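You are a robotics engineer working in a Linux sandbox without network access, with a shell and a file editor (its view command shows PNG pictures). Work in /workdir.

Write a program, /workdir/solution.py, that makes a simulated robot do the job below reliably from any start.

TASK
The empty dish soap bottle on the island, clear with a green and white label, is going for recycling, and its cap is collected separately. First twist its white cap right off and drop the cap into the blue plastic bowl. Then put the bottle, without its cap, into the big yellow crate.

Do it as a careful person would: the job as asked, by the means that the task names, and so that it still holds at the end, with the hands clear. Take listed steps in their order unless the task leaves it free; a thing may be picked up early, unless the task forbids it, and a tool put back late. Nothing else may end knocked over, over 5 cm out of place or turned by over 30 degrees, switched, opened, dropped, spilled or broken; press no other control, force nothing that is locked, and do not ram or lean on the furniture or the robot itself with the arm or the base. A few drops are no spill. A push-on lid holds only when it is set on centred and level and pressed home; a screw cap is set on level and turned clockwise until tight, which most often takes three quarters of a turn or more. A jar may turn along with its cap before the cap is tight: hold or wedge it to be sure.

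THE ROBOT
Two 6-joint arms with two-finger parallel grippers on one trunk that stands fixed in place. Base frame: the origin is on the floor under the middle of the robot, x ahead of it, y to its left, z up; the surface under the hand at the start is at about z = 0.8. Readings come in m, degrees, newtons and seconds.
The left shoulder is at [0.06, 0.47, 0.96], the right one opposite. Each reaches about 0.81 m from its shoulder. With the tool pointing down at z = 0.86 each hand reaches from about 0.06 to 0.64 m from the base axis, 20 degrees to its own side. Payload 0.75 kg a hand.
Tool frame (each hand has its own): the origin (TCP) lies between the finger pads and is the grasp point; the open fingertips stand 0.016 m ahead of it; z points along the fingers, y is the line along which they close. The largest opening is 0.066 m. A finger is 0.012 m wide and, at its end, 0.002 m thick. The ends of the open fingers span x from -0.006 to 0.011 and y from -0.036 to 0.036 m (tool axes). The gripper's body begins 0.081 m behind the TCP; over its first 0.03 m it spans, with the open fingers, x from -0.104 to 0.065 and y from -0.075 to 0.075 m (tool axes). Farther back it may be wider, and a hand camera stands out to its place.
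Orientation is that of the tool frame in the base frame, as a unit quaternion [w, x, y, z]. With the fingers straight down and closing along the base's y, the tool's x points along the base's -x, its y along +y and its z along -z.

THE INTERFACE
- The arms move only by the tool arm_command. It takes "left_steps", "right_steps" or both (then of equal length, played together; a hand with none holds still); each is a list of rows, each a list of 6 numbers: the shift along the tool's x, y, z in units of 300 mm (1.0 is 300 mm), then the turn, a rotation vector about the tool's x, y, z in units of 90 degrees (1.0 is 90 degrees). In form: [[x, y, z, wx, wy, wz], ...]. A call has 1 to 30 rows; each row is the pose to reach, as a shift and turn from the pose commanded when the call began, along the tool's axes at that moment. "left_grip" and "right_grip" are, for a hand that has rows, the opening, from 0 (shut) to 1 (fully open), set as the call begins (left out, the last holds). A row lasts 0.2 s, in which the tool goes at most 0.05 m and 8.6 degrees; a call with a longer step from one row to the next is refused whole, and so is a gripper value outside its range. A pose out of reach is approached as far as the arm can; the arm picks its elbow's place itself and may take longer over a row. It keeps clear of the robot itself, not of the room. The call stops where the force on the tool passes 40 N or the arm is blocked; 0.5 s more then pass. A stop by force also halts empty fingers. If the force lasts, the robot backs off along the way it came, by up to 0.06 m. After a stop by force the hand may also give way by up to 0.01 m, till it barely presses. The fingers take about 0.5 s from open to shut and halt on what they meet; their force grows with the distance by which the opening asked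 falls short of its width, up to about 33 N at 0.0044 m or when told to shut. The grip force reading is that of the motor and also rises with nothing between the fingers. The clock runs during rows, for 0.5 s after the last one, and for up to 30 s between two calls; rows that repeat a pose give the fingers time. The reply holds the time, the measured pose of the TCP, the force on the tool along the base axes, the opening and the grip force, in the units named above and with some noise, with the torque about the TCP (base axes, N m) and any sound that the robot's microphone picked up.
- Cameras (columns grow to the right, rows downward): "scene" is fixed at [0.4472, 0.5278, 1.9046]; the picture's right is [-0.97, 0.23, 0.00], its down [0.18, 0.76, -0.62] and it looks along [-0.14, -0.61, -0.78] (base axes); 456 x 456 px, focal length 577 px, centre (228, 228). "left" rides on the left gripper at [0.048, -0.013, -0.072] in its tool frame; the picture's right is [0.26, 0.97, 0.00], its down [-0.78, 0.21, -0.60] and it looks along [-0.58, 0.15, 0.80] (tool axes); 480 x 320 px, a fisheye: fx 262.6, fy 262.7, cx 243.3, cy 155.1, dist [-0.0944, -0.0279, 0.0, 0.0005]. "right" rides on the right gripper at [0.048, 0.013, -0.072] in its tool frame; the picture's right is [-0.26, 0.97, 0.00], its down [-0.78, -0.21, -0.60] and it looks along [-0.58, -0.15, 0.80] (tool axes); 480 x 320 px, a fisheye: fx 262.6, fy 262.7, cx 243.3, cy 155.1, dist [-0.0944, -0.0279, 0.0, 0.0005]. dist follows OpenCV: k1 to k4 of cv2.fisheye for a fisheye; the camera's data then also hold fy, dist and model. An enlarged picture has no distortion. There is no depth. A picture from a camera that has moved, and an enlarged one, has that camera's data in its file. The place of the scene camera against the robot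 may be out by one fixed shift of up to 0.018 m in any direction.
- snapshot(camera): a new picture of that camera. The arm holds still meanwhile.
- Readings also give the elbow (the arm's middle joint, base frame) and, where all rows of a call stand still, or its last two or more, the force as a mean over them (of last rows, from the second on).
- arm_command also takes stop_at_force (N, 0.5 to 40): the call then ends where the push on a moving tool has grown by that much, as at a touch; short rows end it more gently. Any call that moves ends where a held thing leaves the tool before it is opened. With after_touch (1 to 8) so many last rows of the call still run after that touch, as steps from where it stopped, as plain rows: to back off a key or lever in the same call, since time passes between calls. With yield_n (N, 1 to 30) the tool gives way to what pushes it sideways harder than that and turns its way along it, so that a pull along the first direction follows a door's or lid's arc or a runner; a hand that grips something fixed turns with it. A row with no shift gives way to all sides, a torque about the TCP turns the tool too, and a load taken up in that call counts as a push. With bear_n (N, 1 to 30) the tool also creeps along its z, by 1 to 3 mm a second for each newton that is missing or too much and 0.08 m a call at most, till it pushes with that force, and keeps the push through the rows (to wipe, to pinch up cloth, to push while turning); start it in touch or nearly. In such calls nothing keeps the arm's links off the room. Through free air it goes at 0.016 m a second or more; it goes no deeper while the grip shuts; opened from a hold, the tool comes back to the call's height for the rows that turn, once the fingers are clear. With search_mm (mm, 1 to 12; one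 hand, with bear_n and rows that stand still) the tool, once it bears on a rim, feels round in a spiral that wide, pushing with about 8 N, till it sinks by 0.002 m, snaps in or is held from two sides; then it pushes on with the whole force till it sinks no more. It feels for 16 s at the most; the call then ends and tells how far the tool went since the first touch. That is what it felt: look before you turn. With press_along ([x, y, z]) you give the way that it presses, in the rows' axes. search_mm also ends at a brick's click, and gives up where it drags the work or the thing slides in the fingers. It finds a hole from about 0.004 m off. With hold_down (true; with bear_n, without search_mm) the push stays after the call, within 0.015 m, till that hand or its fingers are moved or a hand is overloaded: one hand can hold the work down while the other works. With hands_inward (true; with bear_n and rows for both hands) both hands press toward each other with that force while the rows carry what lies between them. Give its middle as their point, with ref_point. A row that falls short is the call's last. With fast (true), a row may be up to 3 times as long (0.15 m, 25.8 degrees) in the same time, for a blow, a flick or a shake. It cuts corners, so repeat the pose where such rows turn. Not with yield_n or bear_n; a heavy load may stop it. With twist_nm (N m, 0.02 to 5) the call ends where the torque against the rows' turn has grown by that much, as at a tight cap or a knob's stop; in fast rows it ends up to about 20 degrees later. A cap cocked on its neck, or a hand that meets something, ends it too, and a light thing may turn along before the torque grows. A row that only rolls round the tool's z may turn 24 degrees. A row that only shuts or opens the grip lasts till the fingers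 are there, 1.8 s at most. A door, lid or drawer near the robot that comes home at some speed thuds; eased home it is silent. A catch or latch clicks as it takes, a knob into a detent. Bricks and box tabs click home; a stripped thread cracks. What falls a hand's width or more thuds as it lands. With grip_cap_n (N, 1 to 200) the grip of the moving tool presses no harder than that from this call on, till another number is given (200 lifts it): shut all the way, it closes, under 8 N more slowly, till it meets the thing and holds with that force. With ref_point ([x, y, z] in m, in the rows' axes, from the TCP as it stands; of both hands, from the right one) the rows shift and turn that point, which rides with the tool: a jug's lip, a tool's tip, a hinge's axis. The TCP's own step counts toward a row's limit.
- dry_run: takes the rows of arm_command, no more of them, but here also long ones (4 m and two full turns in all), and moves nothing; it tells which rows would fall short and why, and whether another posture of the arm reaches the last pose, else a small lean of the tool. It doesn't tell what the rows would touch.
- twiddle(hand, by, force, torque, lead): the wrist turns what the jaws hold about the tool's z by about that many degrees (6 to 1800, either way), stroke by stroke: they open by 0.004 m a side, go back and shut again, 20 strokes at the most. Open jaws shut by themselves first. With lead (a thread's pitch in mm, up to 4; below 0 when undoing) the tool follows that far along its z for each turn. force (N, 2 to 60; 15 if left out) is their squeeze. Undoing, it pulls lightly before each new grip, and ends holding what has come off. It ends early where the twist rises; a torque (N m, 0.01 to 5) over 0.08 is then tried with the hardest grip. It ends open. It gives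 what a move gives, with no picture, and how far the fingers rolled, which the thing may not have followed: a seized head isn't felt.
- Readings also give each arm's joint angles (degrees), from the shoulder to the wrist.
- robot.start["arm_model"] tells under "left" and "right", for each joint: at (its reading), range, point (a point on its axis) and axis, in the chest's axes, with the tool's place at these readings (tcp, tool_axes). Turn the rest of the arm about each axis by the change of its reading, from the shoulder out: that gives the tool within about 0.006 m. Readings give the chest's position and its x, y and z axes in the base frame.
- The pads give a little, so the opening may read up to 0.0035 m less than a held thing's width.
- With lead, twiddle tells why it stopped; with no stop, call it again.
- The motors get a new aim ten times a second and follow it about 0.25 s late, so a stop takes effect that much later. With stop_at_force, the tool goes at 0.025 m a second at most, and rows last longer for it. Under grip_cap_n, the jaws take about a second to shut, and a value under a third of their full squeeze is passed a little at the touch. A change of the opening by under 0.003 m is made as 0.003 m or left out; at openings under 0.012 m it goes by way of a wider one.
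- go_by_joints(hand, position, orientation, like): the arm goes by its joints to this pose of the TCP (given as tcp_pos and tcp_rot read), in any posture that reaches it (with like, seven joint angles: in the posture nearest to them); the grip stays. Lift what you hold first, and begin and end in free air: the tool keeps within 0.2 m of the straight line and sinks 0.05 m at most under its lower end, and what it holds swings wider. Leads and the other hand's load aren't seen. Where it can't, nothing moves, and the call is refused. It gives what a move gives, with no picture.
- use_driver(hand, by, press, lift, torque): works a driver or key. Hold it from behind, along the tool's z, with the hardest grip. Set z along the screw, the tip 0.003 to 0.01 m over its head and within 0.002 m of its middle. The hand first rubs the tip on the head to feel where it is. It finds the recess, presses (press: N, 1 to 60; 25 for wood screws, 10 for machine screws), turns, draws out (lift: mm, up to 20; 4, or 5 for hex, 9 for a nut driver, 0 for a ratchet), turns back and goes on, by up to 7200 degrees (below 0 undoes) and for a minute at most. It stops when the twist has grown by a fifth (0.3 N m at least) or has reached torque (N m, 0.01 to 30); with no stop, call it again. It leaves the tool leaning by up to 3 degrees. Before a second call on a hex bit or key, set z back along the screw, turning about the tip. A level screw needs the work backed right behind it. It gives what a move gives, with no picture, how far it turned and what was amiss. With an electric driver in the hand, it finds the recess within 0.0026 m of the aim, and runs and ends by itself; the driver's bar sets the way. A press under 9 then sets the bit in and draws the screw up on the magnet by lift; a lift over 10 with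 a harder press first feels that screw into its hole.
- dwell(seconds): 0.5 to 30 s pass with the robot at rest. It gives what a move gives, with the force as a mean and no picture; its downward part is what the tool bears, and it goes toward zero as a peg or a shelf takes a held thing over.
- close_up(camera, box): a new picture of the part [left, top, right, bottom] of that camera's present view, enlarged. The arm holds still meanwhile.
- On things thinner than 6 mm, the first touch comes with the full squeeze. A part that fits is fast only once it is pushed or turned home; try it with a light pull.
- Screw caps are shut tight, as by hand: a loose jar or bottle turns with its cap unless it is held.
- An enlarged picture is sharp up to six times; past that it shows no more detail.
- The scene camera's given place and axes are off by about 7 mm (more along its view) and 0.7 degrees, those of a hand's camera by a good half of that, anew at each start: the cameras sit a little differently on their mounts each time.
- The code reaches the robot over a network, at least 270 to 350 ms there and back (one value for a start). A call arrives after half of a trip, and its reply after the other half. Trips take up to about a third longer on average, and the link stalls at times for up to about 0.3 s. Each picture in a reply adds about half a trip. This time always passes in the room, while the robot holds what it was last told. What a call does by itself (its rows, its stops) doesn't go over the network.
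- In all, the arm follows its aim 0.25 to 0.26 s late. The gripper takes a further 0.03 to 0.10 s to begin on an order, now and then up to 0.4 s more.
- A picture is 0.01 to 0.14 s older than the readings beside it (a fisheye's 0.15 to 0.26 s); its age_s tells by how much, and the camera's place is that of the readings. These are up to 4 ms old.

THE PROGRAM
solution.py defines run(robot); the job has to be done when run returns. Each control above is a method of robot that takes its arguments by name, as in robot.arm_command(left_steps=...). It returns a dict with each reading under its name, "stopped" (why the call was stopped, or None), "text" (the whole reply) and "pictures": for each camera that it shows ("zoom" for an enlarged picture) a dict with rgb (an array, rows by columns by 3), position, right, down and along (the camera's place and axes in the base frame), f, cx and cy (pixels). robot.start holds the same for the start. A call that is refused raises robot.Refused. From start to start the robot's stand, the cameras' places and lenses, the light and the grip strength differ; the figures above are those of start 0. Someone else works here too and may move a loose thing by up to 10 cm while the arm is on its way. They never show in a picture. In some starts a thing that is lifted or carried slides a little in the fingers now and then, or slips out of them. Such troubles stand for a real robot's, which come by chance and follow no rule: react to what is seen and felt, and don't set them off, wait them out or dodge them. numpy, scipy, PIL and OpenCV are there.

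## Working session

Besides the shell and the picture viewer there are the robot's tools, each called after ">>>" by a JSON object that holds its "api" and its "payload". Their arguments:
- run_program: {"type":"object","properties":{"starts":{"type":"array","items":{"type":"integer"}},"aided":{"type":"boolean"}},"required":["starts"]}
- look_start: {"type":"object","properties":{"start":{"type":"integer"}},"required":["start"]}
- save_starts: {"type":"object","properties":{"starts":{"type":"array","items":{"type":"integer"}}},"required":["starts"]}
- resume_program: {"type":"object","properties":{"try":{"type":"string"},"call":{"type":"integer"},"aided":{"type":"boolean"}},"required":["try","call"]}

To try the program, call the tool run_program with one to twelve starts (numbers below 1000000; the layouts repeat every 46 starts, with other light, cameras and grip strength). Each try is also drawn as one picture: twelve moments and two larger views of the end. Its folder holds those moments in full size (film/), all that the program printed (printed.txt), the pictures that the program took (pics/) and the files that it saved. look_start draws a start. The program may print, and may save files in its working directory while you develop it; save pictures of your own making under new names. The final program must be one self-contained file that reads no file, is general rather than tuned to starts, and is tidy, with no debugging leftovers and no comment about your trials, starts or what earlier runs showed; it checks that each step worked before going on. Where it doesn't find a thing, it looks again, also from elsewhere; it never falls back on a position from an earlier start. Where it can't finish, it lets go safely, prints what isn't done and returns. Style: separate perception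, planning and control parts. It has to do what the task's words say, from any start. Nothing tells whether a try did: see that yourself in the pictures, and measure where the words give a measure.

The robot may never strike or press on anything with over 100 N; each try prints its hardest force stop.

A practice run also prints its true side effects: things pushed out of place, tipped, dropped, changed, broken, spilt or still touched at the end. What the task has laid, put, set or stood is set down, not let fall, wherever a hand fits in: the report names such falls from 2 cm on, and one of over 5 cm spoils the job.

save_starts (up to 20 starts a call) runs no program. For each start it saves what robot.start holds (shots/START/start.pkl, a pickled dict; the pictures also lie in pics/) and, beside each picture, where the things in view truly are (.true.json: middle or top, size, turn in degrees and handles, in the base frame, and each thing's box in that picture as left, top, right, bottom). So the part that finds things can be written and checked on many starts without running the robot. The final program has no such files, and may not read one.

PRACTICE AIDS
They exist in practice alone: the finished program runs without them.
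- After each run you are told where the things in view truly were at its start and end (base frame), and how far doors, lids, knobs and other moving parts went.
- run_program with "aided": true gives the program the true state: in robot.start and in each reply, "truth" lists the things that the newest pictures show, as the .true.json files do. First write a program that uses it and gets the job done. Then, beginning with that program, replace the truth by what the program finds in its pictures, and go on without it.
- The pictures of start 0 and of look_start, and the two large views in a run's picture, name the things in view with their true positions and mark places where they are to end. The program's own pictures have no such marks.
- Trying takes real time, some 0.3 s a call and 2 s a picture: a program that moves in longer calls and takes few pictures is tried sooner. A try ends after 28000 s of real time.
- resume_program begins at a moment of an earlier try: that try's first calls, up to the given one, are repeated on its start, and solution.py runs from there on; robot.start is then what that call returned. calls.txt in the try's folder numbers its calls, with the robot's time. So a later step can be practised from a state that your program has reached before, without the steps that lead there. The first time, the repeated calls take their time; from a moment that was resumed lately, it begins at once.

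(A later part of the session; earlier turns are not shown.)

```bash
cd /workdir && cat build.sh && wc -l src/*.py && cat src/a_head.py src/b_percept.py
```

```text
#!/bin/bash
cd /workdir
cat src/a_head.py src/b_percept.py src/b2_find.py src/c_plan.py src/d_control.py src/e_job.py > solution.py
[ "$1" = final ] || cat dev/wrap.py >> solution.py
python3 -m py_compile solution.py && rm -rf __pycache__
  103 src/a_head.py
  112 src/b2_find.py
  323 src/b_percept.py
   74 src/c_plan.py
  154 src/d_control.py
  151 src/e_job.py
  917 total
"""Twist the cap off the dish soap bottle, drop it in the blue bowl and stand the bottle in the yellow crate.

The left hand holds the bottle from the side while the right hand unscrews the cap from above. The right hand
then takes the cap to the bowl and carries the bottle by its neck into the crate. Every grasp is aimed with the
hand's own camera, because the arms' readings are less exact than the room that the fingers have.

Parts: geometry, perception, planning, control, and the job's steps. Lengths are in metres, angles in degrees.
"""
import itertools
from dataclasses import dataclass, replace

import cv2
import numpy as np
from scipy import ndimage
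from scipy.optimize import least_squares, minimize
from scipy.spatial.transform import Rotation

# The things' own measures. Heights on the bottle count from its foot.
TABLE_Z = 0.80
BODY_RADIUS = 0.0295
BAND_BOTTOM, BAND_TOP, LABEL_TOP = 0.043, 0.0717, 0.120
CAP_RADIUS, CAP_BOTTOM, CAP_TOP = 0.0161, 0.2005, 0.216
RING_INNER, RING_OUTER, RING_BOTTOM, RING_TOP = 0.0127, 0.0157, 0.195, 0.1971
BOWL_RADIUS, BOWL_HEIGHT = 0.080, 0.060
CRATE_SIZE, CRATE_HEIGHT, CRATE_FLOOR = (0.30, 0.40), 0.170, 0.012

UP = np.array([0.0, 0.0, 1.0])


# ------------------------------------------------------------------------------------------------ geometry

def unit(vectors):
    vectors = np.asarray(vectors, float)
    return vectors / (np.linalg.norm(vectors, axis=-1, keepdims=True) + 1e-12)


def across(vector, axis):
    """The part of a vector that is square to a unit axis."""
    return vector - axis * (vector @ axis)


def rotation(vector):
    return Rotation.from_rotvec(vector, degrees=True).as_matrix()


def rotation_vector(matrix):
    return Rotation.from_matrix(matrix).as_rotvec(degrees=True)


def angle_between(a, b):
    return float(np.degrees(np.arccos(np.clip(unit(a) @ unit(b), -1, 1))))


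def swing(a, b):
    """The smallest rotation that takes direction a to direction b."""
    return rotation(unit(np.cross(a, b)) * angle_between(a, b))


def level(heading):
    return np.array([np.cos(np.radians(heading)), np.sin(np.radians(heading)), 0.0])


def heading_of(vector):
    return float(np.degrees(np.arctan2(vector[1], vector[0])))


def tool_axes(heading, pitch):
    """Axes of a tool that points along a heading, pitched down from level, with its jaws closing level."""
    z = level(heading) * np.cos(np.radians(pitch)) - UP * np.sin(np.radians(pitch))
    y = level(heading + 90)
    return np.column_stack([np.cross(y, z), y, z])


@dataclass
class Pose:
    """A tool's place and axes."""
    point: np.ndarray
    axes: np.ndarray

    def shifted(self, shift):
        return Pose(self.point + shift, self.axes)

    def backed(self, distance):
        return self.shifted(-distance * self.axes[:, 2])

    def rolled(self, angle):
        return Pose(self.point, self.axes @ rotation(angle * UP))

    def local(self, points):
        return (points - self.point) @ self.axes


@dataclass
class Sighting:
    """Where a round thing is: a point on its axis, the axis, and how much of its outline bore that out."""
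    foot: np.ndarray
    axis: np.ndarray
    support: float = 0.0

    def at(self, height):
        return self.foot + height * self.axis


# ---------------------------------------------------------------------------------------------- perception

GOOD_SUPPORT = 0.5                       # the share of an outline that has to lie on edges
DIRECTIONS = 12                          # edge directions that the coarse search tells apart
EDGE, GREEN_EDGE, BRIGHT_EDGE = range(3)  # any edge; green on its inner side; brighter on its inner side


class View:
    """A picture with its camera, and the colour and edge maps that are made from it."""

    def __init__(self, picture):
        self.rgb = np.asarray(picture["rgb"])
        self.size = np.array(self.rgb.shape[1::-1])
        self.eye = np.array(picture["position"], float)
        left, _, right = np.linalg.svd(np.column_stack([picture[k] for k in ("right", "down", "along")]))
        self.axes = left @ right
        self.focal = np.array([picture["f"], picture.get("fy", picture["f"])], float)
        self.centre = np.array([picture["cx"], picture["cy"]], float)
        self.fisheye = np.array(picture["dist"], float) if picture.get("model") == "fisheye" else None
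        self.log = np.log(cv2.GaussianBlur(self.rgb.astype(np.float32), (0, 0), 0.7) + 12)
        red, green, blue = np.moveaxis(self.log, 2, 0)
        self.bright = self.log.mean(axis=2)
        self.greenness = green - np.maximum(red, blue)
        self.green = self.greenness > 0.17
        self.blue = (blue - red > 0.42) & (blue > green - 0.03)
        self.yellow = (np.minimum(red, green) - blue > 0.45) & (red - green < 0.42) & (green - red < 0.15)
        self.dark = (self.log.max(axis=2) < np.log(85)) & (np.ptp(self.log, axis=2) < 0.22)

    def _bend(self, theta):
        return theta * np.polyval([*self.fisheye[::-1], 1.0], theta ** 2)

    def project(self, points):
        local = (np.asarray(points) - self.eye) @ self.axes
        if self.fisheye is None:
            return local[..., :2] / np.maximum(local[..., 2:], 1e-3) * self.focal + self.centre
        theta = np.arctan2(np.hypot(local[..., 0], local[..., 1]), local[..., 2])
        radius = self._bend(np.minimum(theta, 1.2)) + 5 * np.maximum(theta - 1.2, 0)
        return unit(local[..., :2]) * radius[..., None] * self.focal + self.centre

    def rays(self, pixels):
        flat = (np.asarray(pixels, float) - self.centre) / self.focal
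        if self.fisheye is None:
            return unit(np.concatenate([flat, np.ones_like(flat[..., :1])], axis=-1)) @ self.axes.T
        table = np.linspace(0, 1.2, 200)
        theta = np.interp(np.linalg.norm(flat, axis=-1), self._bend(table), table)[..., None]
        return np.concatenate([unit(flat) * np.sin(theta), np.cos(theta)], axis=-1) @ self.axes.T

    def on_level(self, pixel, z):
        """The point at height z that a pixel shows, or None."""
        ray = self.rays(pixel)
        reach = (z - self.eye[2]) / ray[2] if abs(ray[2]) > 0.05 else -1
        return self.eye + reach * ray if reach > 0 else None

    def holds(self, pixels):
        inside = np.all((pixels > 2) & (pixels < self.size - 2), axis=-1)
        if self.fisheye is not None:
            inside &= np.linalg.norm((pixels - self.centre) / self.focal, axis=-1) < 0.9
        return inside

    def scale(self, point):
        """Pixels to the metre at a point."""
        return self.focal[0] / np.linalg.norm(point - self.eye)

    @staticmethod
    def sample(image, pixels):
        where = [pixels[..., 1] - 0.5, pixels[..., 0] - 0.5]
        return ndimage.map_coordinates(np.asarray(image, np.float32), where, order=1, mode="nearest")

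    def responses(self):
        """How well each pixel's neighbourhood suits an edge with each normal, 0 to 1."""
        if not hasattr(self, "_responses"):
            smooth = cv2.GaussianBlur(self.log, (0, 0), 0.8)
            gx, gy = (cv2.Sobel(smooth, cv2.CV_32F, dx, 1 - dx, ksize=3) / 8 for dx in (1, 0))
            turns = np.arange(DIRECTIONS) * np.pi / DIRECTIONS
            slopes = [np.linalg.norm(gx * np.float32(np.cos(a)) + gy * np.float32(np.sin(a)), axis=2) for a in turns]
            self._responses = []
            for k, slope in enumerate(slopes):
                clean = np.maximum(slope - 2.0 * slopes[(k + DIRECTIONS // 2) % DIRECTIONS], 0)
                spread = cv2.dilate(clean / (clean + 0.025), np.ones((3, 3), np.uint8))
                self._responses.append(cv2.GaussianBlur(spread, (0, 0), 1.0))
        return self._responses


@dataclass
class Outline:
    """Points on a thing's visible edges, each with the edge's direction, a way to its inner side and its kind."""
    points: np.ndarray
    along: np.ndarray
    inward: np.ndarray
    kinds: np.ndarray

    @staticmethod
    def join(parts):
        return Outline(*(np.concatenate([getattr(p, k) for p in parts]) for k in ("points", "along", "inward", "kinds")))

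    def seen_in(self, view):
        """The points' pixels and the edges' normals there, which point to the inner side."""
        pixels = view.project(self.points)
        tangents = unit(view.project(self.points + 1e-4 * self.along) - pixels)
        normals = tangents[:, ::-1] * [1, -1]
        inner = np.sum((view.project(self.points + 1e-4 * self.inward) - pixels) * normals, axis=1)
        return pixels, normals * np.where(inner < 0, -1, 1)[:, None]


class RoundThing:
    """Draws the rims and sides of something round, as they lie for an eye."""

    def __init__(self, sighting, eye):
        self.sighting, self.axis = sighting, sighting.axis
        offset = across(eye - sighting.foot, self.axis)
        self.distance, self.eye_height = np.linalg.norm(offset), (eye - sighting.foot) @ self.axis
        self.near = unit(offset)
        self.side = np.cross(self.axis, self.near)

    def _radial(self, turns):
        return np.cos(turns)[:, None] * self.near + np.sin(turns)[:, None] * self.side

    def _limb(self, radius):
        return np.arccos(min(radius / max(self.distance, 1e-6), 0.95))

    def rim(self, height, radius, count, front, body, kind=EDGE):
        """The front or back arc of a rim. Body is +1 where the wall rises from the rim and -1 where it hangs."""
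        limb = self._limb(radius)
        share = (np.arange(count) + 0.5) / count * 2 - 1
        radial = self._radial(0.92 * limb * share if front else np.pi + (np.pi - limb) * share)
        inward = np.tile(body * self.axis, (count, 1)) if front else -radial
        return Outline(self.sighting.at(height) + radius * radial, np.cross(self.axis, radial), inward,
                       np.full(count, kind))

    def sides(self, bottom, top, radius, count, kind=EDGE):
        heights = np.tile(bottom + (top - bottom) * (np.arange(count) + 0.5) / count, 2)
        radial = self._radial(np.repeat([-1, 1], count) * self._limb(radius))
        return Outline(self.sighting.foot + heights[:, None] * self.axis + radius * radial,
                       np.tile(self.axis, (2 * count, 1)), -radial, np.full(2 * count, kind))


def band_outline(thing):
    """The label's green lower part."""
    return [thing.rim(BAND_BOTTOM, BODY_RADIUS, 10, True, +1, GREEN_EDGE),
            thing.rim(BAND_TOP, BODY_RADIUS, 14, True, -1, GREEN_EDGE),
            thing.sides(BAND_BOTTOM, BAND_TOP, BODY_RADIUS, 4, GREEN_EDGE)]


def label_outline(thing):
    """The label's white upper part."""
    parts = [thing.sides(BAND_TOP, LABEL_TOP, BODY_RADIUS, 10), thing.rim(LABEL_TOP, BODY_RADIUS, 16, True, -1)]
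    if thing.eye_height > LABEL_TOP + 0.02:
        parts.append(thing.rim(LABEL_TOP, BODY_RADIUS, 16, False, -1))
    return parts


def cap_outline(thing):
    if thing.eye_height > CAP_TOP:
        return [thing.rim(CAP_TOP, CAP_RADIUS, 30, False, -1, BRIGHT_EDGE),
                thing.rim(CAP_BOTTOM, CAP_RADIUS, 12, True, +1),
                thing.sides(CAP_BOTTOM, CAP_TOP, CAP_RADIUS, 3, BRIGHT_EDGE)]
    return [thing.rim(CAP_TOP, CAP_RADIUS, 14, True, -1),
            thing.rim(RING_BOTTOM, RING_OUTER, 16, False, +1),
            thing.sides(CAP_BOTTOM, CAP_TOP, CAP_RADIUS, 6)]


def ring_outline(thing):
    """The white ring that stays on the neck."""
    upper, lower = (RING_TOP, RING_BOTTOM) if thing.eye_height > RING_TOP else (RING_BOTTOM, RING_TOP)
    body = 1 if upper > lower else -1
    return [thing.rim(upper, RING_OUTER, 20, False, body), thing.rim(lower, RING_OUTER, 16, True, body),
            thing.rim(upper, RING_INNER, 12, True, -body), thing.rim(upper, RING_INNER, 12, False, body)]


def capped_bottle(thing):
    return band_outline(thing) + label_outline(thing) + cap_outline(thing)


def open_bottle(thing):
    return band_outline(thing) + label_outline(thing) + ring_outline(thing)


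def edges_near(view, pixels, normals, kinds, reach):
    """For each outline point, the offset along its normal to the likeliest edge, and that edge's strength."""
    offsets = np.arange(-reach - 1, reach + 1.01, 0.25)
    line = pixels[:, None] + normals[:, None] * offsets[:, None]
    tangents = (normals[:, ::-1] * [1, -1])[:, None]
    colour = np.stack([sum(view.sample(view.log[..., c], line + k * tangents) for k in (-1.2, 0, 1.2)) / 3
                       for c in range(3)], axis=-1)
    step, offsets = colour[:, 8:] - colour[:, :-8], offsets[4:-4]
    strength = np.linalg.norm(step, axis=2) / np.sqrt(3)
    greener = step[..., 1] - (step[..., 0] + step[..., 2]) / 2 > 0.01
    brighter = step.sum(axis=2) > 0
    strength *= np.where(kinds[:, None] == GREEN_EDGE, greener, np.where(kinds[:, None] == BRIGHT_EDGE, brighter, True))
    peaks = strength >= ndimage.maximum_filter1d(strength, 7, axis=1)
    peaks[:, [0, -1]] = False
    merit = peaks * strength / (strength + 0.06) * np.exp(-(offsets / reach) ** 2)
    best = merit.argmax(axis=1)
    rows = np.arange(len(best))
    return offsets[best], strength[rows, best] * peaks[rows, best]


class Aligner:
    """Finds a round thing in a view by laying its outline over the picture's edges.

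    The unknowns are the shift of a point on its axis (at the height `pivot`) and the lean of the axis. They are
    counted in units of how far the guess may be out: `spread` in metres and `lean` in degrees.
    """

    def __init__(self, view, shape, guess, pivot, spread, lean):
        self.view, self.shape, self.guess, self.pivot, self.spread, self.lean = view, shape, guess, pivot, spread, lean
        sight = unit(guess.at(pivot) - view.eye)
        sideways = unit(np.cross(guess.axis, sight))
        self.shifts = np.array([sideways, np.cross(sight, sideways), sight])
        self.leans = np.array([sideways, np.cross(guess.axis, sideways)])

    def sighting(self, x):
        axis = unit(self.guess.axis + np.radians(self.lean) * x[3:] @ self.leans)
        return Sighting(self.guess.at(self.pivot) + self.spread * x[:3] @ self.shifts - self.pivot * axis, axis)

    def outline(self, x):
        return Outline.join(self.shape(RoundThing(self.sighting(x), self.view.eye)))

    def pixels(self, x):
        return self.view.project(self.outline(x).points)

    def _trial_values(self, k):
        """Values of an unknown that lie close enough for one of them to match the picture's shape."""
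        moved = self.pixels(np.eye(5)[k]) - self.pixels(np.zeros(5))
        change = np.percentile(np.linalg.norm(moved - moved.mean(axis=0), axis=1), 80)
        count = int(np.clip(np.round(1.8 * change / 4.0), 0, 3))
        return np.linspace(-1.8, 1.8, 2 * count + 3)[1:-1] * (count + 1) / (count + 0.5)

    def candidates(self, keep):
        """Slides the outline, at several distances and leans, over the picture and returns the best matches."""
        view = self.view
        sigma = self.spread * view.scale(self.guess.at(self.pivot))
        reach = int(np.clip(2.5 * sigma, 6, 110))
        grid = np.arange(-reach, reach + 1)
        far = 0.012 * (grid[:, None] ** 2 + grid ** 2) / sigma ** 2
        pad = 2 * reach + 1
        maps = [np.pad(m, pad, constant_values=0.15) for m in view.responses()]
        green = np.pad(cv2.blur(view.green.astype(np.float32), (3, 3)), pad, constant_values=0.3)
        found = []
        for rest in itertools.product(*(self._trial_values(k) for k in (2, 3, 4))):
            x = np.array([0, 0, *rest])
            outline = self.outline(x)
            pixels, normals = outline.seen_in(view)
            which = np.round(np.arctan2(normals[:, 1], normals[:, 0]) / np.pi * DIRECTIONS).astype(int) % DIRECTIONS
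            total = np.zeros((pad, pad), np.float32)
            for pixel, normal, k, kind in zip(pixels, normals, which, outline.kinds):
                u, v = np.clip(pixel, 2 - reach, view.size + reach - 3).astype(int) + pad - reach
                patch = maps[k][v:v + pad, u:u + pad]
                if kind == GREEN_EDGE:
                    u, v = np.array([u, v]) + np.round(2 * normal).astype(int)
                    patch = patch * (0.4 + green[v:v + pad, u:u + pad])
                total += patch
            total = total / len(pixels) - far - 0.006 * x @ x
            v, u = np.unravel_index(total.argmax(), total.shape)
            found.append((total[v, u], x, pixels + [u - reach, v - reach]))
        found.sort(key=lambda f: -f[0])
        return [least_squares(lambda y: np.r_[(self.pixels(y) - goal).ravel() / 4, y], x, max_nfev=8).x
                for _, x, goal in found[:keep]]

    def refine(self, x):
        """Pulls the outline onto the nearest edges; returns the unknowns and the share of it that lies on edges."""
        for reach in (5, 3.5, 2.5, 2, 2):
            outline = self.outline(x)
            pixels, normals = outline.seen_in(self.view)
            offsets, strength = edges_near(self.view, pixels, normals, outline.kinds, reach)
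            weights = self.view.holds(pixels) * strength / (strength + 0.05)
            slopes = np.stack([np.sum((self.pixels(x + 0.01 * e) - pixels) * normals, axis=1) / 0.01
                               for e in np.eye(5)], axis=1)
            change = np.zeros(5)
            for _ in range(6):
                firm = weights / (1 + ((slopes @ change - offsets) / (0.3 * reach)) ** 2)
                change = np.linalg.solve(slopes.T @ (slopes * firm[:, None]) + np.eye(5), slopes.T @ (firm * offsets) - x)
            x = x + change
        on_edge = (strength > 0.03) & (np.abs(slopes @ change - offsets) < 1.0) & self.view.holds(pixels)
        free = self.view.holds(pixels) & (self.view.sample(self.view.dark, pixels + 2 * normals) < 0.5)
        return x, np.sum(on_edge & free) / max(free.sum(), 0.6 * len(free))

    def best(self, keep=4):
        fits = [self.refine(x) for x in [np.zeros(5), *self.candidates(keep)]]
        x, support = max(fits, key=lambda fit: fit[1] - 0.008 * fit[0] @ fit[0])
        return replace(self.sighting(x), support=float(support))


# A finger's edges as its hand's camera sees them: (start, end, samples) in tool axes, y from the inner face.
FINGER_EDGES = (((0.0144, 0.0138, -0.012), (0.0085, 0.0024, 0.016), 12),
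                ((0.0075, 0.0002, 0.016), (-0.0001, 0.0002, 0.016), 3),
                ((-0.0011, 0.0001, 0.016), (-0.0189, 0.0049, -0.035), 16))


def finger_outline(tool, opening):
    parts = []
    for side, (start, end, count) in itertools.product((-1, 1), FINGER_EDGES):
        start, end, core = ((np.array(p) + [0, opening / 2, 0]) * [1, side, 1] for p in (start, end, (0.002, 0.006, -0.01)))
        points = start + (end - start) * np.linspace(0.12, 0.88, count)[:, None]
        parts.append(Outline(tool.point + points @ tool.axes.T, np.tile(tool.axes @ unit(end - start), (count, 1)),
                             (core - points) @ tool.axes.T, np.full(count, EDGE)))
    return Outline.join(parts)


def camera_offset(view, tool, opening, brightness):
    """How far a hand's camera sits from its given place, in tool axes, judged from the dark fingers' outline."""
    outline = finger_outline(tool, opening)
    _, normals = outline.seen_in(view)

    def pixels(offset):
        return view.project(outline.points - (offset @ tool.axes.T)[..., None, :])

    span = np.arange(-0.012, 0.0121, 0.0012)
    trials = np.array(list(itertools.product(span, span, span[::2]))) @ (tool.axes.T @ view.axes).T
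    soft = cv2.GaussianBlur(brightness, (0, 0), 1.5)
    tried = pixels(trials)
    offset = trials[np.mean(view.sample(soft, tried - 3 * normals) - view.sample(soft, tried + 3 * normals), axis=1).argmax()]
    for reach in (5, 2.5, 2):
        steps = np.arange(-reach - 1, reach + 1.01, 0.25)
        profile = view.sample(brightness, pixels(offset)[:, None] + normals[:, None] * steps[:, None])
        fall = profile[:, :-8] - profile[:, 8:]
        edge = pixels(offset) + normals * steps[4:-4][fall.argmax(axis=1), None]
        clear = fall.max(axis=1) > 0.1
        offset = least_squares(lambda o: np.r_[clear * np.sum((pixels(o) - edge) * normals, axis=1), o / 0.006],
                               offset, loss="soft_l1", f_scale=0.5, x_scale=0.001).x
    return offset, float(np.mean(clear & (np.abs(np.sum((pixels(offset) - edge) * normals, axis=1)) < 1)))
```

```bash
cd /workdir && cat src/b2_find.py src/c_plan.py
```

```text
def on_island(point):
    """Whether a point is on the part of the island that lies before the robot."""
    return point is not None and 0.15 < point[0] < 0.70 and abs(point[1]) < 0.75


def patches(mask, least):
    """The pixels of each patch of a mask that has at least so many, the largest patch first."""
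    count, labels, stats, _ = cv2.connectedComponentsWithStats(mask.astype(np.uint8))
    large = sorted((k for k in range(1, count) if stats[k, 4] >= least), key=lambda k: -stats[k, 4])
    return [np.argwhere(labels == k)[:, ::-1] + 0.5 for k in large]


def label_guesses(view):
    """Upright bottles that would explain the green patches in a view, the likeliest first."""
    guesses = []
    for pixels in patches(ndimage.binary_closing(view.green, iterations=2), 8):
        band = view.on_level(pixels.mean(axis=0), TABLE_Z + (BAND_BOTTOM + BAND_TOP) / 2)
        if on_island(band):
            sight = unit(band - view.eye)
            expected = 2 * BODY_RADIUS * (BAND_TOP - BAND_BOTTOM) * np.hypot(*sight[:2]) * view.scale(band) ** 2
            misfit = abs(np.log(len(pixels) / expected))
            foot = band + 0.75 * BODY_RADIUS * unit(across(sight, UP))
            if misfit < 2.2:
                guesses.append((misfit, Sighting(np.r_[foot[:2], TABLE_Z], UP)))
    return [sighting for _, sighting in sorted(guesses, key=lambda g: g[0])]


def stood_on_table(sighting, eye):
    """Slides a sighting along the line of sight until its foot is at the table's height."""
    middle = sighting.at(LABEL_TOP)
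    middle = eye + (middle - eye) * (TABLE_Z + LABEL_TOP - eye[2]) / (middle[2] - eye[2])
    return Sighting(middle - LABEL_TOP * UP, UP, sighting.support)


def bowl_wall(offsets, height):
    """How far level offsets from the bowl's middle lie outside its wall at a height."""
    return np.linalg.norm(offsets, axis=-1) - BOWL_RADIUS * np.interp(height / BOWL_HEIGHT, (0, 0.25, 0.5, 1), (0.44, 0.66, 0.81, 1))


def crate_wall(offsets, height):
    """How far level offsets from the crate's middle lie outside its wall at a height."""
    return np.max(np.abs(offsets) - np.array(CRATE_SIZE) / 2, axis=-1)


@dataclass
class Container:
    """An open, upright container: the middle of its base, its turn, and the share of it that showed its colour."""
    foot: np.ndarray
    turn: float
    support: float


def fit_container(view, mask, wall, height, width, turns):
    """Places a container on the table so that its silhouette covers one colour; dark pixels may hide it."""
    heights = np.linspace(0, height, 6)
    best = None
    for pixels in patches(ndimage.binary_closing(mask, iterations=2), 60)[:4]:
        middle = view.on_level(pixels.mean(axis=0), TABLE_Z + 0.6 * height)
        if not on_island(middle):
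            continue
        reach = 1.1 * width * view.scale(middle)
        low, high = np.maximum(pixels.mean(axis=0) - reach, 0), np.minimum(pixels.mean(axis=0) + reach, view.size)
        pitch = max(np.sqrt(np.prod(high - low) / 5000), 1)
        grid = np.stack(np.meshgrid(*(np.arange(a + pitch / 2, b, pitch) for a, b in zip(low, high))), axis=-1).reshape(-1, 2)
        rays = view.rays(grid)
        coloured = view.sample(mask, grid)
        free = view.holds(grid) & (rays[:, 2] < -0.05) & ((view.sample(view.dark, grid) < 0.5) | (coloured > 0.5))
        rays, coloured = rays[free], coloured[free]
        crossings = view.eye[:2] + ((TABLE_Z + heights[:, None] - view.eye[2]) / rays[:, 2])[..., None] * rays[:, :2]
        soft = pitch / view.scale(middle)

        def covered(x):
            offsets = (crossings - middle[:2] - x[:2] * width) @ rotation(UP * 90 * x[2])[:2, :2]
            return np.clip(0.5 - np.min([wall(o, h) for o, h in zip(offsets, heights)], axis=0) / (2 * soft), 0, 1)

        def cost(x):
            return -covered(x) @ (coloured - 0.45)

        for turn in turns:
            first = np.array([0, 0, turn / 90])
            x = minimize(cost, first, method="Nelder-Mead",
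                         options=dict(initial_simplex=first + np.vstack([np.zeros(3), 0.2 * np.eye(3)]), xatol=0.004, fatol=1)).x
            foot, inside = np.r_[middle[:2] + x[:2] * width, TABLE_Z], covered(x)
            full = (0.8 * width * view.scale(foot) / pitch) ** 2
            support = min(inside @ coloured / max(inside.sum(), 0.4 * full), 1.0)
            merit = -cost(x) / full
            if best is None or merit > best[0]:
                best = merit, Container(foot, 90 * x[2], float(support))
    return best[1] if best and best[1].support > 0.55 else None


def find_bowl(view):
    return fit_container(view, view.blue, bowl_wall, BOWL_HEIGHT, 2 * BOWL_RADIUS, turns=(0,))


def find_crate(view):
    return fit_container(view, view.yellow, crate_wall, CRATE_HEIGHT, max(CRATE_SIZE), turns=(0, 60, 120))


def follow(view, shape, guess, pivot, spread=0.005, lean=1.5):
    """The thing as a view shows it near where it was expected, or None if it isn't there."""
    seen = Aligner(view, shape, guess, pivot, spread, lean).best()
    near = np.linalg.norm(seen.at(pivot) - guess.at(pivot)) < 4 * spread
    return seen if near and seen.support > GOOD_SUPPORT else None


def find_bottle(view, shape, pivot, expected=None):
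    """The upright bottle in a hand camera's view: where it is expected, else at any patch of its label's green."""
    guesses = [expected] * (expected is not None) + label_guesses(view)[:2]
    return next(filter(None, (follow(view, shape, guess, pivot, 0.02, 4.0) for guess in guesses)), None)


# ------------------------------------------------------------------------------------------------ planning

SHOULDERS = {"left": np.array([0.06, 0.47, 0.96]), "right": np.array([0.06, -0.47, 0.96])}
ARM_LENGTH, HAND_LENGTH = 0.606, 0.200   # from the shoulder to the wrist at full stretch; from there to the TCP
BODY_GRIP, CAP_GRIP, NECK_GRIP = 0.125, 0.218, 0.183   # the TCP's height on the bottle in each grasp


def bearing(side, point):
    return heading_of(point - SHOULDERS[side])


def aimed(side, point, pitch, vertical=UP):
    """A tool at a point, pitched down in its arm's own plane. `vertical` is the way up as its camera sees it."""
    normal = level(bearing(side, point) + 90)
    z = rotation((90 + pitch) * normal) @ unit(across(vertical, normal))
    y = unit(np.cross(vertical, z)) if pitch < 80 else normal
    return Pose(point, np.column_stack([np.cross(y, z), y, z]))


def standing_off(side, point, back, up, pitch):
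    """A tool that stands above a point and nearer to its shoulder."""
    return aimed(side, point - back * level(bearing(side, point)) + up * UP, pitch)


def slack(side, pose):
    """How much farther the arm could stretch than a pose needs."""
    return ARM_LENGTH - np.linalg.norm(pose.backed(HAND_LENGTH).point - SHOULDERS[side])


def parked(side):
    return aimed(side, SHOULDERS[side] + [0.26, 0.0, 0.20], 80)


def body_grasp(bottle):
    return aimed("left", bottle.at(BODY_GRIP), 15, bottle.axis)


def cap_grasp(bottle):
    upright = aimed("right", bottle.at(CAP_GRIP), 90)
    return Pose(upright.point, swing(UP, bottle.axis) @ upright.axes)


def neck_grasp(bottle):
    return aimed("right", bottle.at(NECK_GRIP), 55, bottle.axis)


def hang(opening):
    """The least and the most that the bottle's foot can be below the TCP, by the width of its cone in the fingers."""
    height = np.interp(opening, (0.025, 0.050), (0.203, 0.168))
    return height - 0.008, height + (0.022 if opening < 0.027 else 0.006)


def over_bowl(side, bowl, back, up):
    """The steepest pose at that place over the bowl that the arm reaches, or None."""
    poses = (standing_off(side, bowl.foot, back, up, pitch) for pitch in range(70, 34, -5))
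    return next((pose for pose in poses if slack(side, pose) > 0.015), None)


def route(side, start, end, step):
    """Poses from one to another, swung round the shoulder, so that the wrist stays in its arm's plane."""
    shoulder = SHOULDERS[side]
    sweep = (bearing(side, end.point) - bearing(side, start.point) + 180) % 360 - 180
    unswept = rotation(-sweep * UP)
    shift = unswept @ (end.point - shoulder) - (start.point - shoulder)
    turn = rotation_vector(start.axes.T @ unswept @ end.axes)
    arc = np.radians(abs(sweep)) * max(np.linalg.norm((pose.point - shoulder)[:2]) for pose in (start, end))
    count = int(np.ceil(max(np.hypot(np.linalg.norm(shift), arc) / step, (np.linalg.norm(turn) + abs(sweep)) / 8.0, 1)))
    poses = []
    for share in np.arange(1, count + 1) / count:
        swept = rotation(share * sweep * UP)
        poses.append(Pose(shoulder + swept @ (start.point - shoulder + share * shift), swept @ start.axes @ rotation(share * turn)))
    return poses
```

```bash
cd /workdir && cat src/d_control.py src/e_job.py dev/wrap.py dev/sum.py
```

```text
# ------------------------------------------------------------------------------------------------- control

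class Stopped(Exception):
    """A move ended early: the hand met something, or lost what it held."""


class GiveUp(Exception):
    """The job cannot go on."""


class Link:
    """Calls the robot and keeps its latest readings."""

    def __init__(self, robot):
        self.robot, self.readings = robot, robot.start

    def call(self, name, **arguments):
        try:
            reply = getattr(self.robot, name)(**arguments)
        except self.robot.Refused as refusal:
            raise Stopped(refusal) from refusal
        if "left_tcp_pos" in reply:
            self.readings = reply
        return reply


class SceneCamera:
    """The fixed camera."""

    def __init__(self, link):
        self.link = link

    def look(self):
        return View(self.link.call("snapshot", camera="scene")["pictures"]["scene"])

    def zoom(self, view, point, radius):
        """An enlarged picture of what lies within a radius of a point."""
        half = min(radius * view.scale(point), view.size.min() / 2)
        middle = np.clip(view.project(point), half, view.size - half)
        box = np.r_[middle - half, middle + half].round().astype(int).tolist()
        return View(self.link.call("close_up", camera="scene", box=box)["pictures"]["zoom"])


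class Arm:
    """One arm with its gripper and its camera."""

    def __init__(self, link, side):
        self.link, self.side = link, side
        view = View(link.readings["pictures"][side])
        self.mount = Pose(self.pose.local(view.eye), self.pose.axes.T @ view.axes)
        self.finger_pictures = []
        self.camera_offset = np.zeros(3)
        self._calibrate(view, self.pose)

    @property
    def pose(self):
        readings = self.link.readings
        w, x, y, z = readings[f"{self.side}_tcp_rot"]
        return Pose(np.array(readings[f"{self.side}_tcp_pos"], float), Rotation.from_quat([x, y, z, w]).as_matrix())

    @property
    def opening(self):
        return self.link.readings[f"{self.side}_gripper_width"]

    @property
    def upward_push(self):
        return self.link.readings[f"{self.side}_wrist_force"][2]

    def _calibrate(self, view, tool):
        """Refines the camera's place on the hand from the first few pictures of the open fingers."""
        if self.opening > 0.065 and len(self.finger_pictures) < 4:
            self.finger_pictures.append(np.clip(view.log.max(axis=2), np.log(42), np.log(150)))
            offset, support = camera_offset(view, tool, self.opening, np.mean(self.finger_pictures, axis=0))
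            if support > 0.5:
                self.camera_offset = offset

    def look(self):
        """A new picture, with the tool's pose at that moment as its `tool`."""
        view = View(self.link.call("snapshot", camera=self.side)["pictures"][self.side])
        axes = view.axes @ self.mount.axes.T
        view.tool = Pose(view.eye - axes @ self.mount.point, axes)
        self._calibrate(view, view.tool)
        view.eye = view.eye + axes @ self.camera_offset
        return view

    def _call(self, name, **arguments):
        stopped = self.link.call(name, **arguments)["stopped"]
        if stopped:
            raise Stopped(stopped)

    def _command(self, rows, grip=None):
        """Plays rows of a shift in metres and a turn in degrees."""
        arguments = {f"{self.side}_steps": (np.array(rows, float) / np.repeat([0.3, 90.0], 3)).tolist()}
        if grip is not None:
            arguments[f"{self.side}_grip"] = float(grip)
        self._call("arm_command", **arguments)

    def _follow(self, waypoints, step):
        poses = [self.pose]
        for waypoint in waypoints:
            poses += route(self.side, poses[-1], waypoint, step)
        for first in range(0, len(poses) - 1, 30):
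            start = poses[first]
            self._command([[*start.local(pose.point), *rotation_vector(start.axes.T @ pose.axes)]
                           for pose in poses[first + 1:first + 31]])

    def _arrive(self, target, step):
        """Makes up for a large lag of the soft joints, and stops the job's step if the hand still falls short."""
        if np.linalg.norm(self.pose.point - target.point) > 0.022:
            self._follow([target], step)
        if np.linalg.norm(self.pose.point - target.point) > 0.03:
            raise Stopped(f"the {self.side} hand fell short of its aim")

    def move(self, *waypoints, step=0.035):
        """Goes through the poses, by at most `step` a row."""
        self._follow(waypoints, step)
        self._arrive(waypoints[-1], step)

    def ease_to(self, target):
        """Comes to a pose in two stages; the second takes up what the joints' friction left of the first."""
        poses = route(self.side, self.pose, target, np.linalg.norm(target.point - self.pose.point) / 4.9 + 1e-4)
        self._follow([poses[len(poses) // 2]], 0.02)
        self.move(target, step=0.02)

    def swing_to(self, target):
        """Goes to a pose joint by joint, which takes the wrist through its stretched-out posture."""
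        x, y, z, w = Rotation.from_matrix(target.axes).as_quat().tolist()
        posture = [*self.link.readings[f"{self.side}_joint angles"][:4], 0.0, 0.0, 0.0]
        self._call("go_by_joints", hand=self.side, position=target.point.tolist(), orientation=[w, x, y, z], like=posture)
        self._arrive(target, 0.02)

    def lower_to(self, highest, lowest):
        """Lowers the hand in short steps between two heights, until what it holds stands on something."""
        start = self.pose
        self.ease_to(start.shifted((highest - start.point[2]) * UP))
        for _ in range(12):
            height, push = self.pose.point[2], self.upward_push
            if height < lowest:
                return
            self._follow([self.pose.shifted(-0.006 * UP)], 0.003)
            if height - self.pose.point[2] < 0.003 and self.upward_push > max(min(push, 9.0), 6.0) + 5.0:
                return

    def roll(self, angle, rise=0.0, pace=15.0):
        """Rolls the tool about its own axis while it draws back by `rise`."""
        count = int(np.ceil(abs(angle) / pace))
        self._command([[0, 0, -rise * k / count, 0, 0, angle * k / count] for k in range(1, count + 1)])

    def grip(self, opening):
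        """Sets the opening, from 0 to 1, and returns the width that the fingers came to."""
        self._command([[0] * 6], grip=opening)
        return self.opening


# ------------------------------------------------------------------------------------------------- the job

BODY_WIDTHS, CAP_WIDTHS, NECK_WIDTHS = (0.045, 0.062), (0.026, 0.036), (0.020, 0.052)
STROKE, THREAD_LEAD = 160.0, 0.004


def within(value, limits):
    return limits[0] < value < limits[1]


class Job:
    def __init__(self, robot):
        self.link = Link(robot)
        self.scene = SceneCamera(self.link)
        self.left, self.right = Arm(self.link, "left"), Arm(self.link, "right")

    def locate_bottle(self, shape):
        view = self.scene.look()
        for guess in label_guesses(view)[:3]:
            seen = follow(self.scene.zoom(view, guess.at(0.11), 0.14), shape, guess, 0.11, 0.012, 1.5)
            if seen:
                return stood_on_table(seen, view.eye)
        raise GiveUp("the bottle isn't found")

    def home_in(self, arm, shape, pivot, grasp, bottle, standoffs, tolerance):
        for standoff in (*standoffs, 0.0):
            arm.ease_to(grasp(bottle).backed(standoff))
            bottle = follow(arm.look(), shape, bottle, pivot)
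            if bottle is None:
                return None
        for allowance in (1.0, 1.0, 1.5, 2.0):
            if np.all(np.abs(arm.pose.local(grasp(bottle).point)) < allowance * np.array(tolerance)):
                return bottle
            arm.move(grasp(bottle).backed(0.02), grasp(bottle), step=0.012)
            bottle = follow(arm.look(), shape, bottle, pivot)
            if bottle is None:
                return None
        return None

    def hold_bottle(self):
        left = self.left
        for _ in range(4):
            bottle = self.locate_bottle(capped_bottle)
            left.move(standing_off("left", bottle.foot, 0.22, 0.33, 65), standing_off("left", bottle.foot, 0.18, 0.23, 48))
            bottle = find_bottle(left.look(), capped_bottle, BODY_GRIP, bottle)
            if bottle is None:
                continue
            left.swing_to(body_grasp(bottle).backed(0.12))
            bottle = follow(left.look(), capped_bottle, bottle, BODY_GRIP, 0.008, 2.5)
            bottle = bottle and self.home_in(left, capped_bottle, BODY_GRIP, body_grasp, bottle, (0.075, 0.04), (0.008, 0.003, 0.005))
            if bottle and within(left.grip(0), BODY_WIDTHS):
                return bottle
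            self.release_bottle()
        raise GiveUp("no hold of the bottle")

    def grasp_cap(self, bottle):
        right = self.right
        guess = Sighting(bottle.at(BODY_GRIP) * [1, 1, 0] + TABLE_Z * UP, UP)
        right.move(standing_off("right", guess.at(CAP_GRIP), 0.04, 0.08, 90))
        seen = find_bottle(right.look(), capped_bottle, CAP_TOP, guess)
        seen = seen and self.home_in(right, capped_bottle, CAP_TOP, cap_grasp, seen, (0.04,), (0.003, 0.004, 0.0035))
        if not (seen and within(right.grip(0), CAP_WIDTHS)):
            raise GiveUp("no hold of the cap")

    def bottle_height(self, bottle):
        view = self.left.look()
        seen = follow(view, label_outline, bottle, LABEL_TOP)
        return seen and seen.at(LABEL_TOP)[2]

    def unscrew(self, bottle):
        right, left = self.right, self.left
        right.roll(-STROKE, THREAD_LEAD * STROKE / 360)
        for _ in range(4):
            right.grip(0.66)
            right.roll(2 * STROKE, pace=23)
            right.grip(0)
            right.roll(-2 * STROKE, THREAD_LEAD * 2 * STROKE / 360)
            before, start, holder = self.bottle_height(bottle), right.pose, left.pose
            right.move(start.backed(0.012), step=0.004)
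            after = self.bottle_height(bottle)
            carried = after - before if before and after else left.pose.point[2] - holder.point[2]
            note('rise', right.pose.point[2] - start.point[2], carried)
            if right.pose.point[2] - start.point[2] - carried > 0.005:
                right.move(right.pose.backed(0.02), step=0.007)
                right.move(standing_off("right", right.pose.point, 0.04, 0.025, 90).rolled(-STROKE), step=0.02)
                right.roll(STROKE, pace=20)
                return
            right.move(start, step=0.004)
        raise GiveUp("the cap doesn't come off")

    def release_bottle(self):
        left = self.left
        left.grip(1)
        left.move(left.pose.backed(0.08), step=0.015)
        left.swing_to(standing_off("left", left.pose.point, 0.10, 0.11, 55))
        left.move(parked("left"))

    def drop_cap(self):
        right = self.right
        bowl = find_bowl(self.scene.look())
        high = aimed("right", right.pose.point * [1, 1, 0] + 1.10 * UP, 55)
        right.move(high, over_bowl("right", bowl, 0.08, 0.27), over_bowl("right", bowl, 0.04, 0.17))
        bowl = find_bowl(right.look())
        note('bowl', bowl)
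        right.ease_to(over_bowl("right", bowl, 0.015, 0.085))
        note('bowl', find_bowl(right.look()))
        right.grip(1)
        right.move(over_bowl("right", bowl, 0.04, 0.17))
        note('bowl', find_bowl(right.look()))
        right.move(over_bowl("right", bowl, 0.08, 0.28))

    def crate_bottle(self):
        right = self.right
        bottle = self.locate_bottle(open_bottle)
        right.move(standing_off("right", bottle.at(NECK_GRIP), 0.07, 0.11, 75))
        bottle = find_bottle(right.look(), open_bottle, RING_TOP, bottle)
        bottle = bottle and self.home_in(right, ring_outline, RING_TOP, neck_grasp, bottle, (0.08, 0.04), (0.005, 0.004, 0.005))
        if not (bottle and within(right.grip(0), NECK_WIDTHS)):
            raise GiveUp("no hold of the neck")
        crate = find_crate(self.scene.look())
        start = right.pose
        carried = TABLE_Z + CRATE_HEIGHT + 0.25
        right.move(start.shifted(0.04 * UP), step=0.01)
        here = aimed("right", start.point * [1, 1, 0] + carried * UP - 0.02 * level(bearing("right", start.point)), 55)
        there = aimed("right", crate.foot * [1, 1, 0] + carried * UP, 55)
        right.move(here)
        right.move(there)
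        note('crate', crate, find_crate(right.look()))
        least, most = hang(right.opening)
        right.lower_to(TABLE_Z + CRATE_FLOOR + most + 0.004, TABLE_Z + CRATE_FLOOR + least + 0.004)
        right.look()
        right.grip(1)
        right.move(right.pose.backed(0.05), step=0.015)
        right.move(standing_off("right", right.pose.point, 0.03, 0.08, 75))
        right.look()


def run(robot):
    job = Job(robot)
    try:
        bottle = job.hold_bottle()
        job.grasp_cap(bottle)
        job.unscrew(bottle)
        job.release_bottle()
        job.drop_cap()
        job.crate_bottle()
    except (GiveUp, Stopped) as trouble:
        print("Not done:", trouble)
        job.link.call("dwell", seconds=2)
        job.scene.look()
        job.right.look()

# dev-only recording
import pickle, traceback, time
np.set_printoptions(suppress=True,linewidth=200,precision=4)
_LOG=[]; _NOTES=[]
def note(*a):
    if len(a)==3 and a[0]=='     T' and not a[2]: return
    _NOTES.append(f"[{sum(1 for e in _LOG if e[0]!='fit')}] "+' '.join(str(x) for x in a))
class _Rec:
    def __init__(s,r):
        s._r=r; s.start=r.start; s.Refused=r.Refused
        if 'left' not in s.start.get('pictures',{}) or 'right' not in s.start['pictures']:
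            s.start=dict(s.start,pictures={c:r.snapshot(camera=c)['pictures'][c] for c in ('left','right')})
    def __getattr__(s,n):
        def f(**k):
            try: o=getattr(s._r,n)(**k)
            except Exception as e:
                note(n,'REFUSED',e); raise
            _LOG.append((n,k,o))
            if 'left_tcp_pos' in o:
                for h in ('left','right'):
                    if h+'_steps' in k or k.get('hand')==h:
                        head=o['text'].split('t: ')[0].strip().replace('\n',' ')
                        extra=[l for l in o['text'].split('\n') if not l.startswith(('t:','left_','right_','chest','left joints','right joints'))]
                        note(n[:4],h[0],f"t={o['t']}",'n',len(k.get(h+'_steps',[])),{a:b for a,b in k.items() if not a.endswith('steps') and a not in ('hand','position','orientation','like')} or '',o[h+'_tcp_pos'],'F',o[h+'_wrist_force'],'Mz',o[h+'_moment'][2],'w',o[h+'_gripper_width'],o[h+'_grip_force'],'q',[round(v) for i,v in enumerate(o[h+'_joint angles']) if i!=2],(o['stopped'] or '')[:150],' | '.join(l for l in extra if not l.startswith(('stopped','stops so far')))[:200])
            if 'truth' in o and n in ('snapshot','close_up'):
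                note('     T',k.get('camera'),'; '.join(f"{t['name'].split()[-1]} {t['centre']} {t.get('tilt')}" for t in o['truth'] if any(w in t['name'] for w in ('soap','blue','bowl','crate')) and _changed(t)))
            return o
        return f
_SEEN={}
def _changed(t):
    old=_SEEN.get(t['name']); new=np.r_[t['centre'],(t.get('tilt') or 0)/1000]
    if old is None or np.abs(old-new).max()>0.0015: _SEEN[t['name']]=new; return True
    return False
_best=Aligner.best
def _b(self,*a,**k):
    s=_best(self,*a,**k); v=self.view
    nm=getattr(self.shape,'__name__','shape')
    note('   fit',nm,'at',s.at(self.pivot),'moved',np.round((s.at(self.pivot)-self.guess.at(self.pivot))*1000,1),'axis',np.round(np.degrees(s.axis[:2]),1),f'sup {s.support:.2f}',('tool '+str(np.round(v.tool.local(s.at(self.pivot))*1000,1))) if hasattr(v,'tool') else '')
    _LOG.append(('fit',dict(shape=nm,guess=(self.guess.foot,self.guess.axis),pivot=self.pivot,spread=self.spread,lean=self.lean,eye=v.eye,call=[i for i,e in enumerate(_LOG) if e[0]!='fit' and any(p['rgb'] is v.rgb for p in e[2].get('pictures',{}).values())]),dict(foot=s.foot,axis=s.axis,support=s.support,px=v.project(Outline.join(self.shape(RoundThing(s,v.eye))).points))))
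    return s
Aligner.best=_b
_run=run
def run(robot):
    try: _run(_Rec(robot))
    finally:
        pickle.dump((robot.start,_LOG),open('log.pkl','wb')); open('notes.txt','w').write('\n'.join(_NOTES)+'\n')
# sum.py PREFIX : one line per run with the things worth a look
import sys,glob,pickle,re,numpy as np
for d in sorted(glob.glob(f'/workdir/runs/{sys.argv[1]}*'),key=lambda d:(d.split('_')[0],int(d.split('start')[1]))):
    try: s,L=pickle.load(open(d+'/log.pkl','rb'))
    except Exception as e: print(d,'no log'); continue
    C=[e for e in L if e[0]!='fit']; F=[e for e in L if e[0]=='fit']
    out=[d.split('/')[-1],f'{len(C)}c']
    out.append('minsup '+','.join(f"{k['shape'][:4]}{o['support']:.2f}" for _,k,o in sorted(F,key=lambda e:e[2]['support'])[:3]))
    stops=[(i+1,o['stopped'][:70]) for i,(n,k,o) in enumerate(C) if o.get('stopped')]
    oor=[i+1 for i,(n,k,o) in enumerate(C) if 'out of reach' in o['text']]
    heard=[(i+1,l[:30]) for i,(n,k,o) in enumerate(C) for l in o['text'].split('\n') if l.startswith('heard')]
    w=[]
    for n,k,o in C:
        if 'right_gripper_width' in o and o['right_grip_force']>15:
            x=round(o['right_gripper_width']*1000)
            if not w or abs(w[-1]-x)>1: w.append(x)
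    out.append(f'w{w}')
    F=max(np.linalg.norm(o[h+'_wrist_force']) for n,k,o in C if 'left_tcp_pos' in o for h in ('left','right'))
    out.append(f'F{F:.0f}')
    if stops: out.append(f'STOP{stops}')
    if oor: out.append(f'OOR{oor}')
    if heard: out.append(str([h[0] for h in heard]))
    first={}
    for i,(n,k,o) in enumerate([(0,0,s)]+C):
        for t in o.get('truth',[]):
            p=np.array(t['centre']); f=first.setdefault(t['name'],[p,False])
            if 'soap' not in t['name'] and 'half' not in t['name'] and np.linalg.norm(p-f[0])>0.004 and not f[1]:
                f[1]=True; out.append(f"MOVED {t['name']}@{i} {np.round(p-f[0],3)}")
    print(' '.join(out))
```

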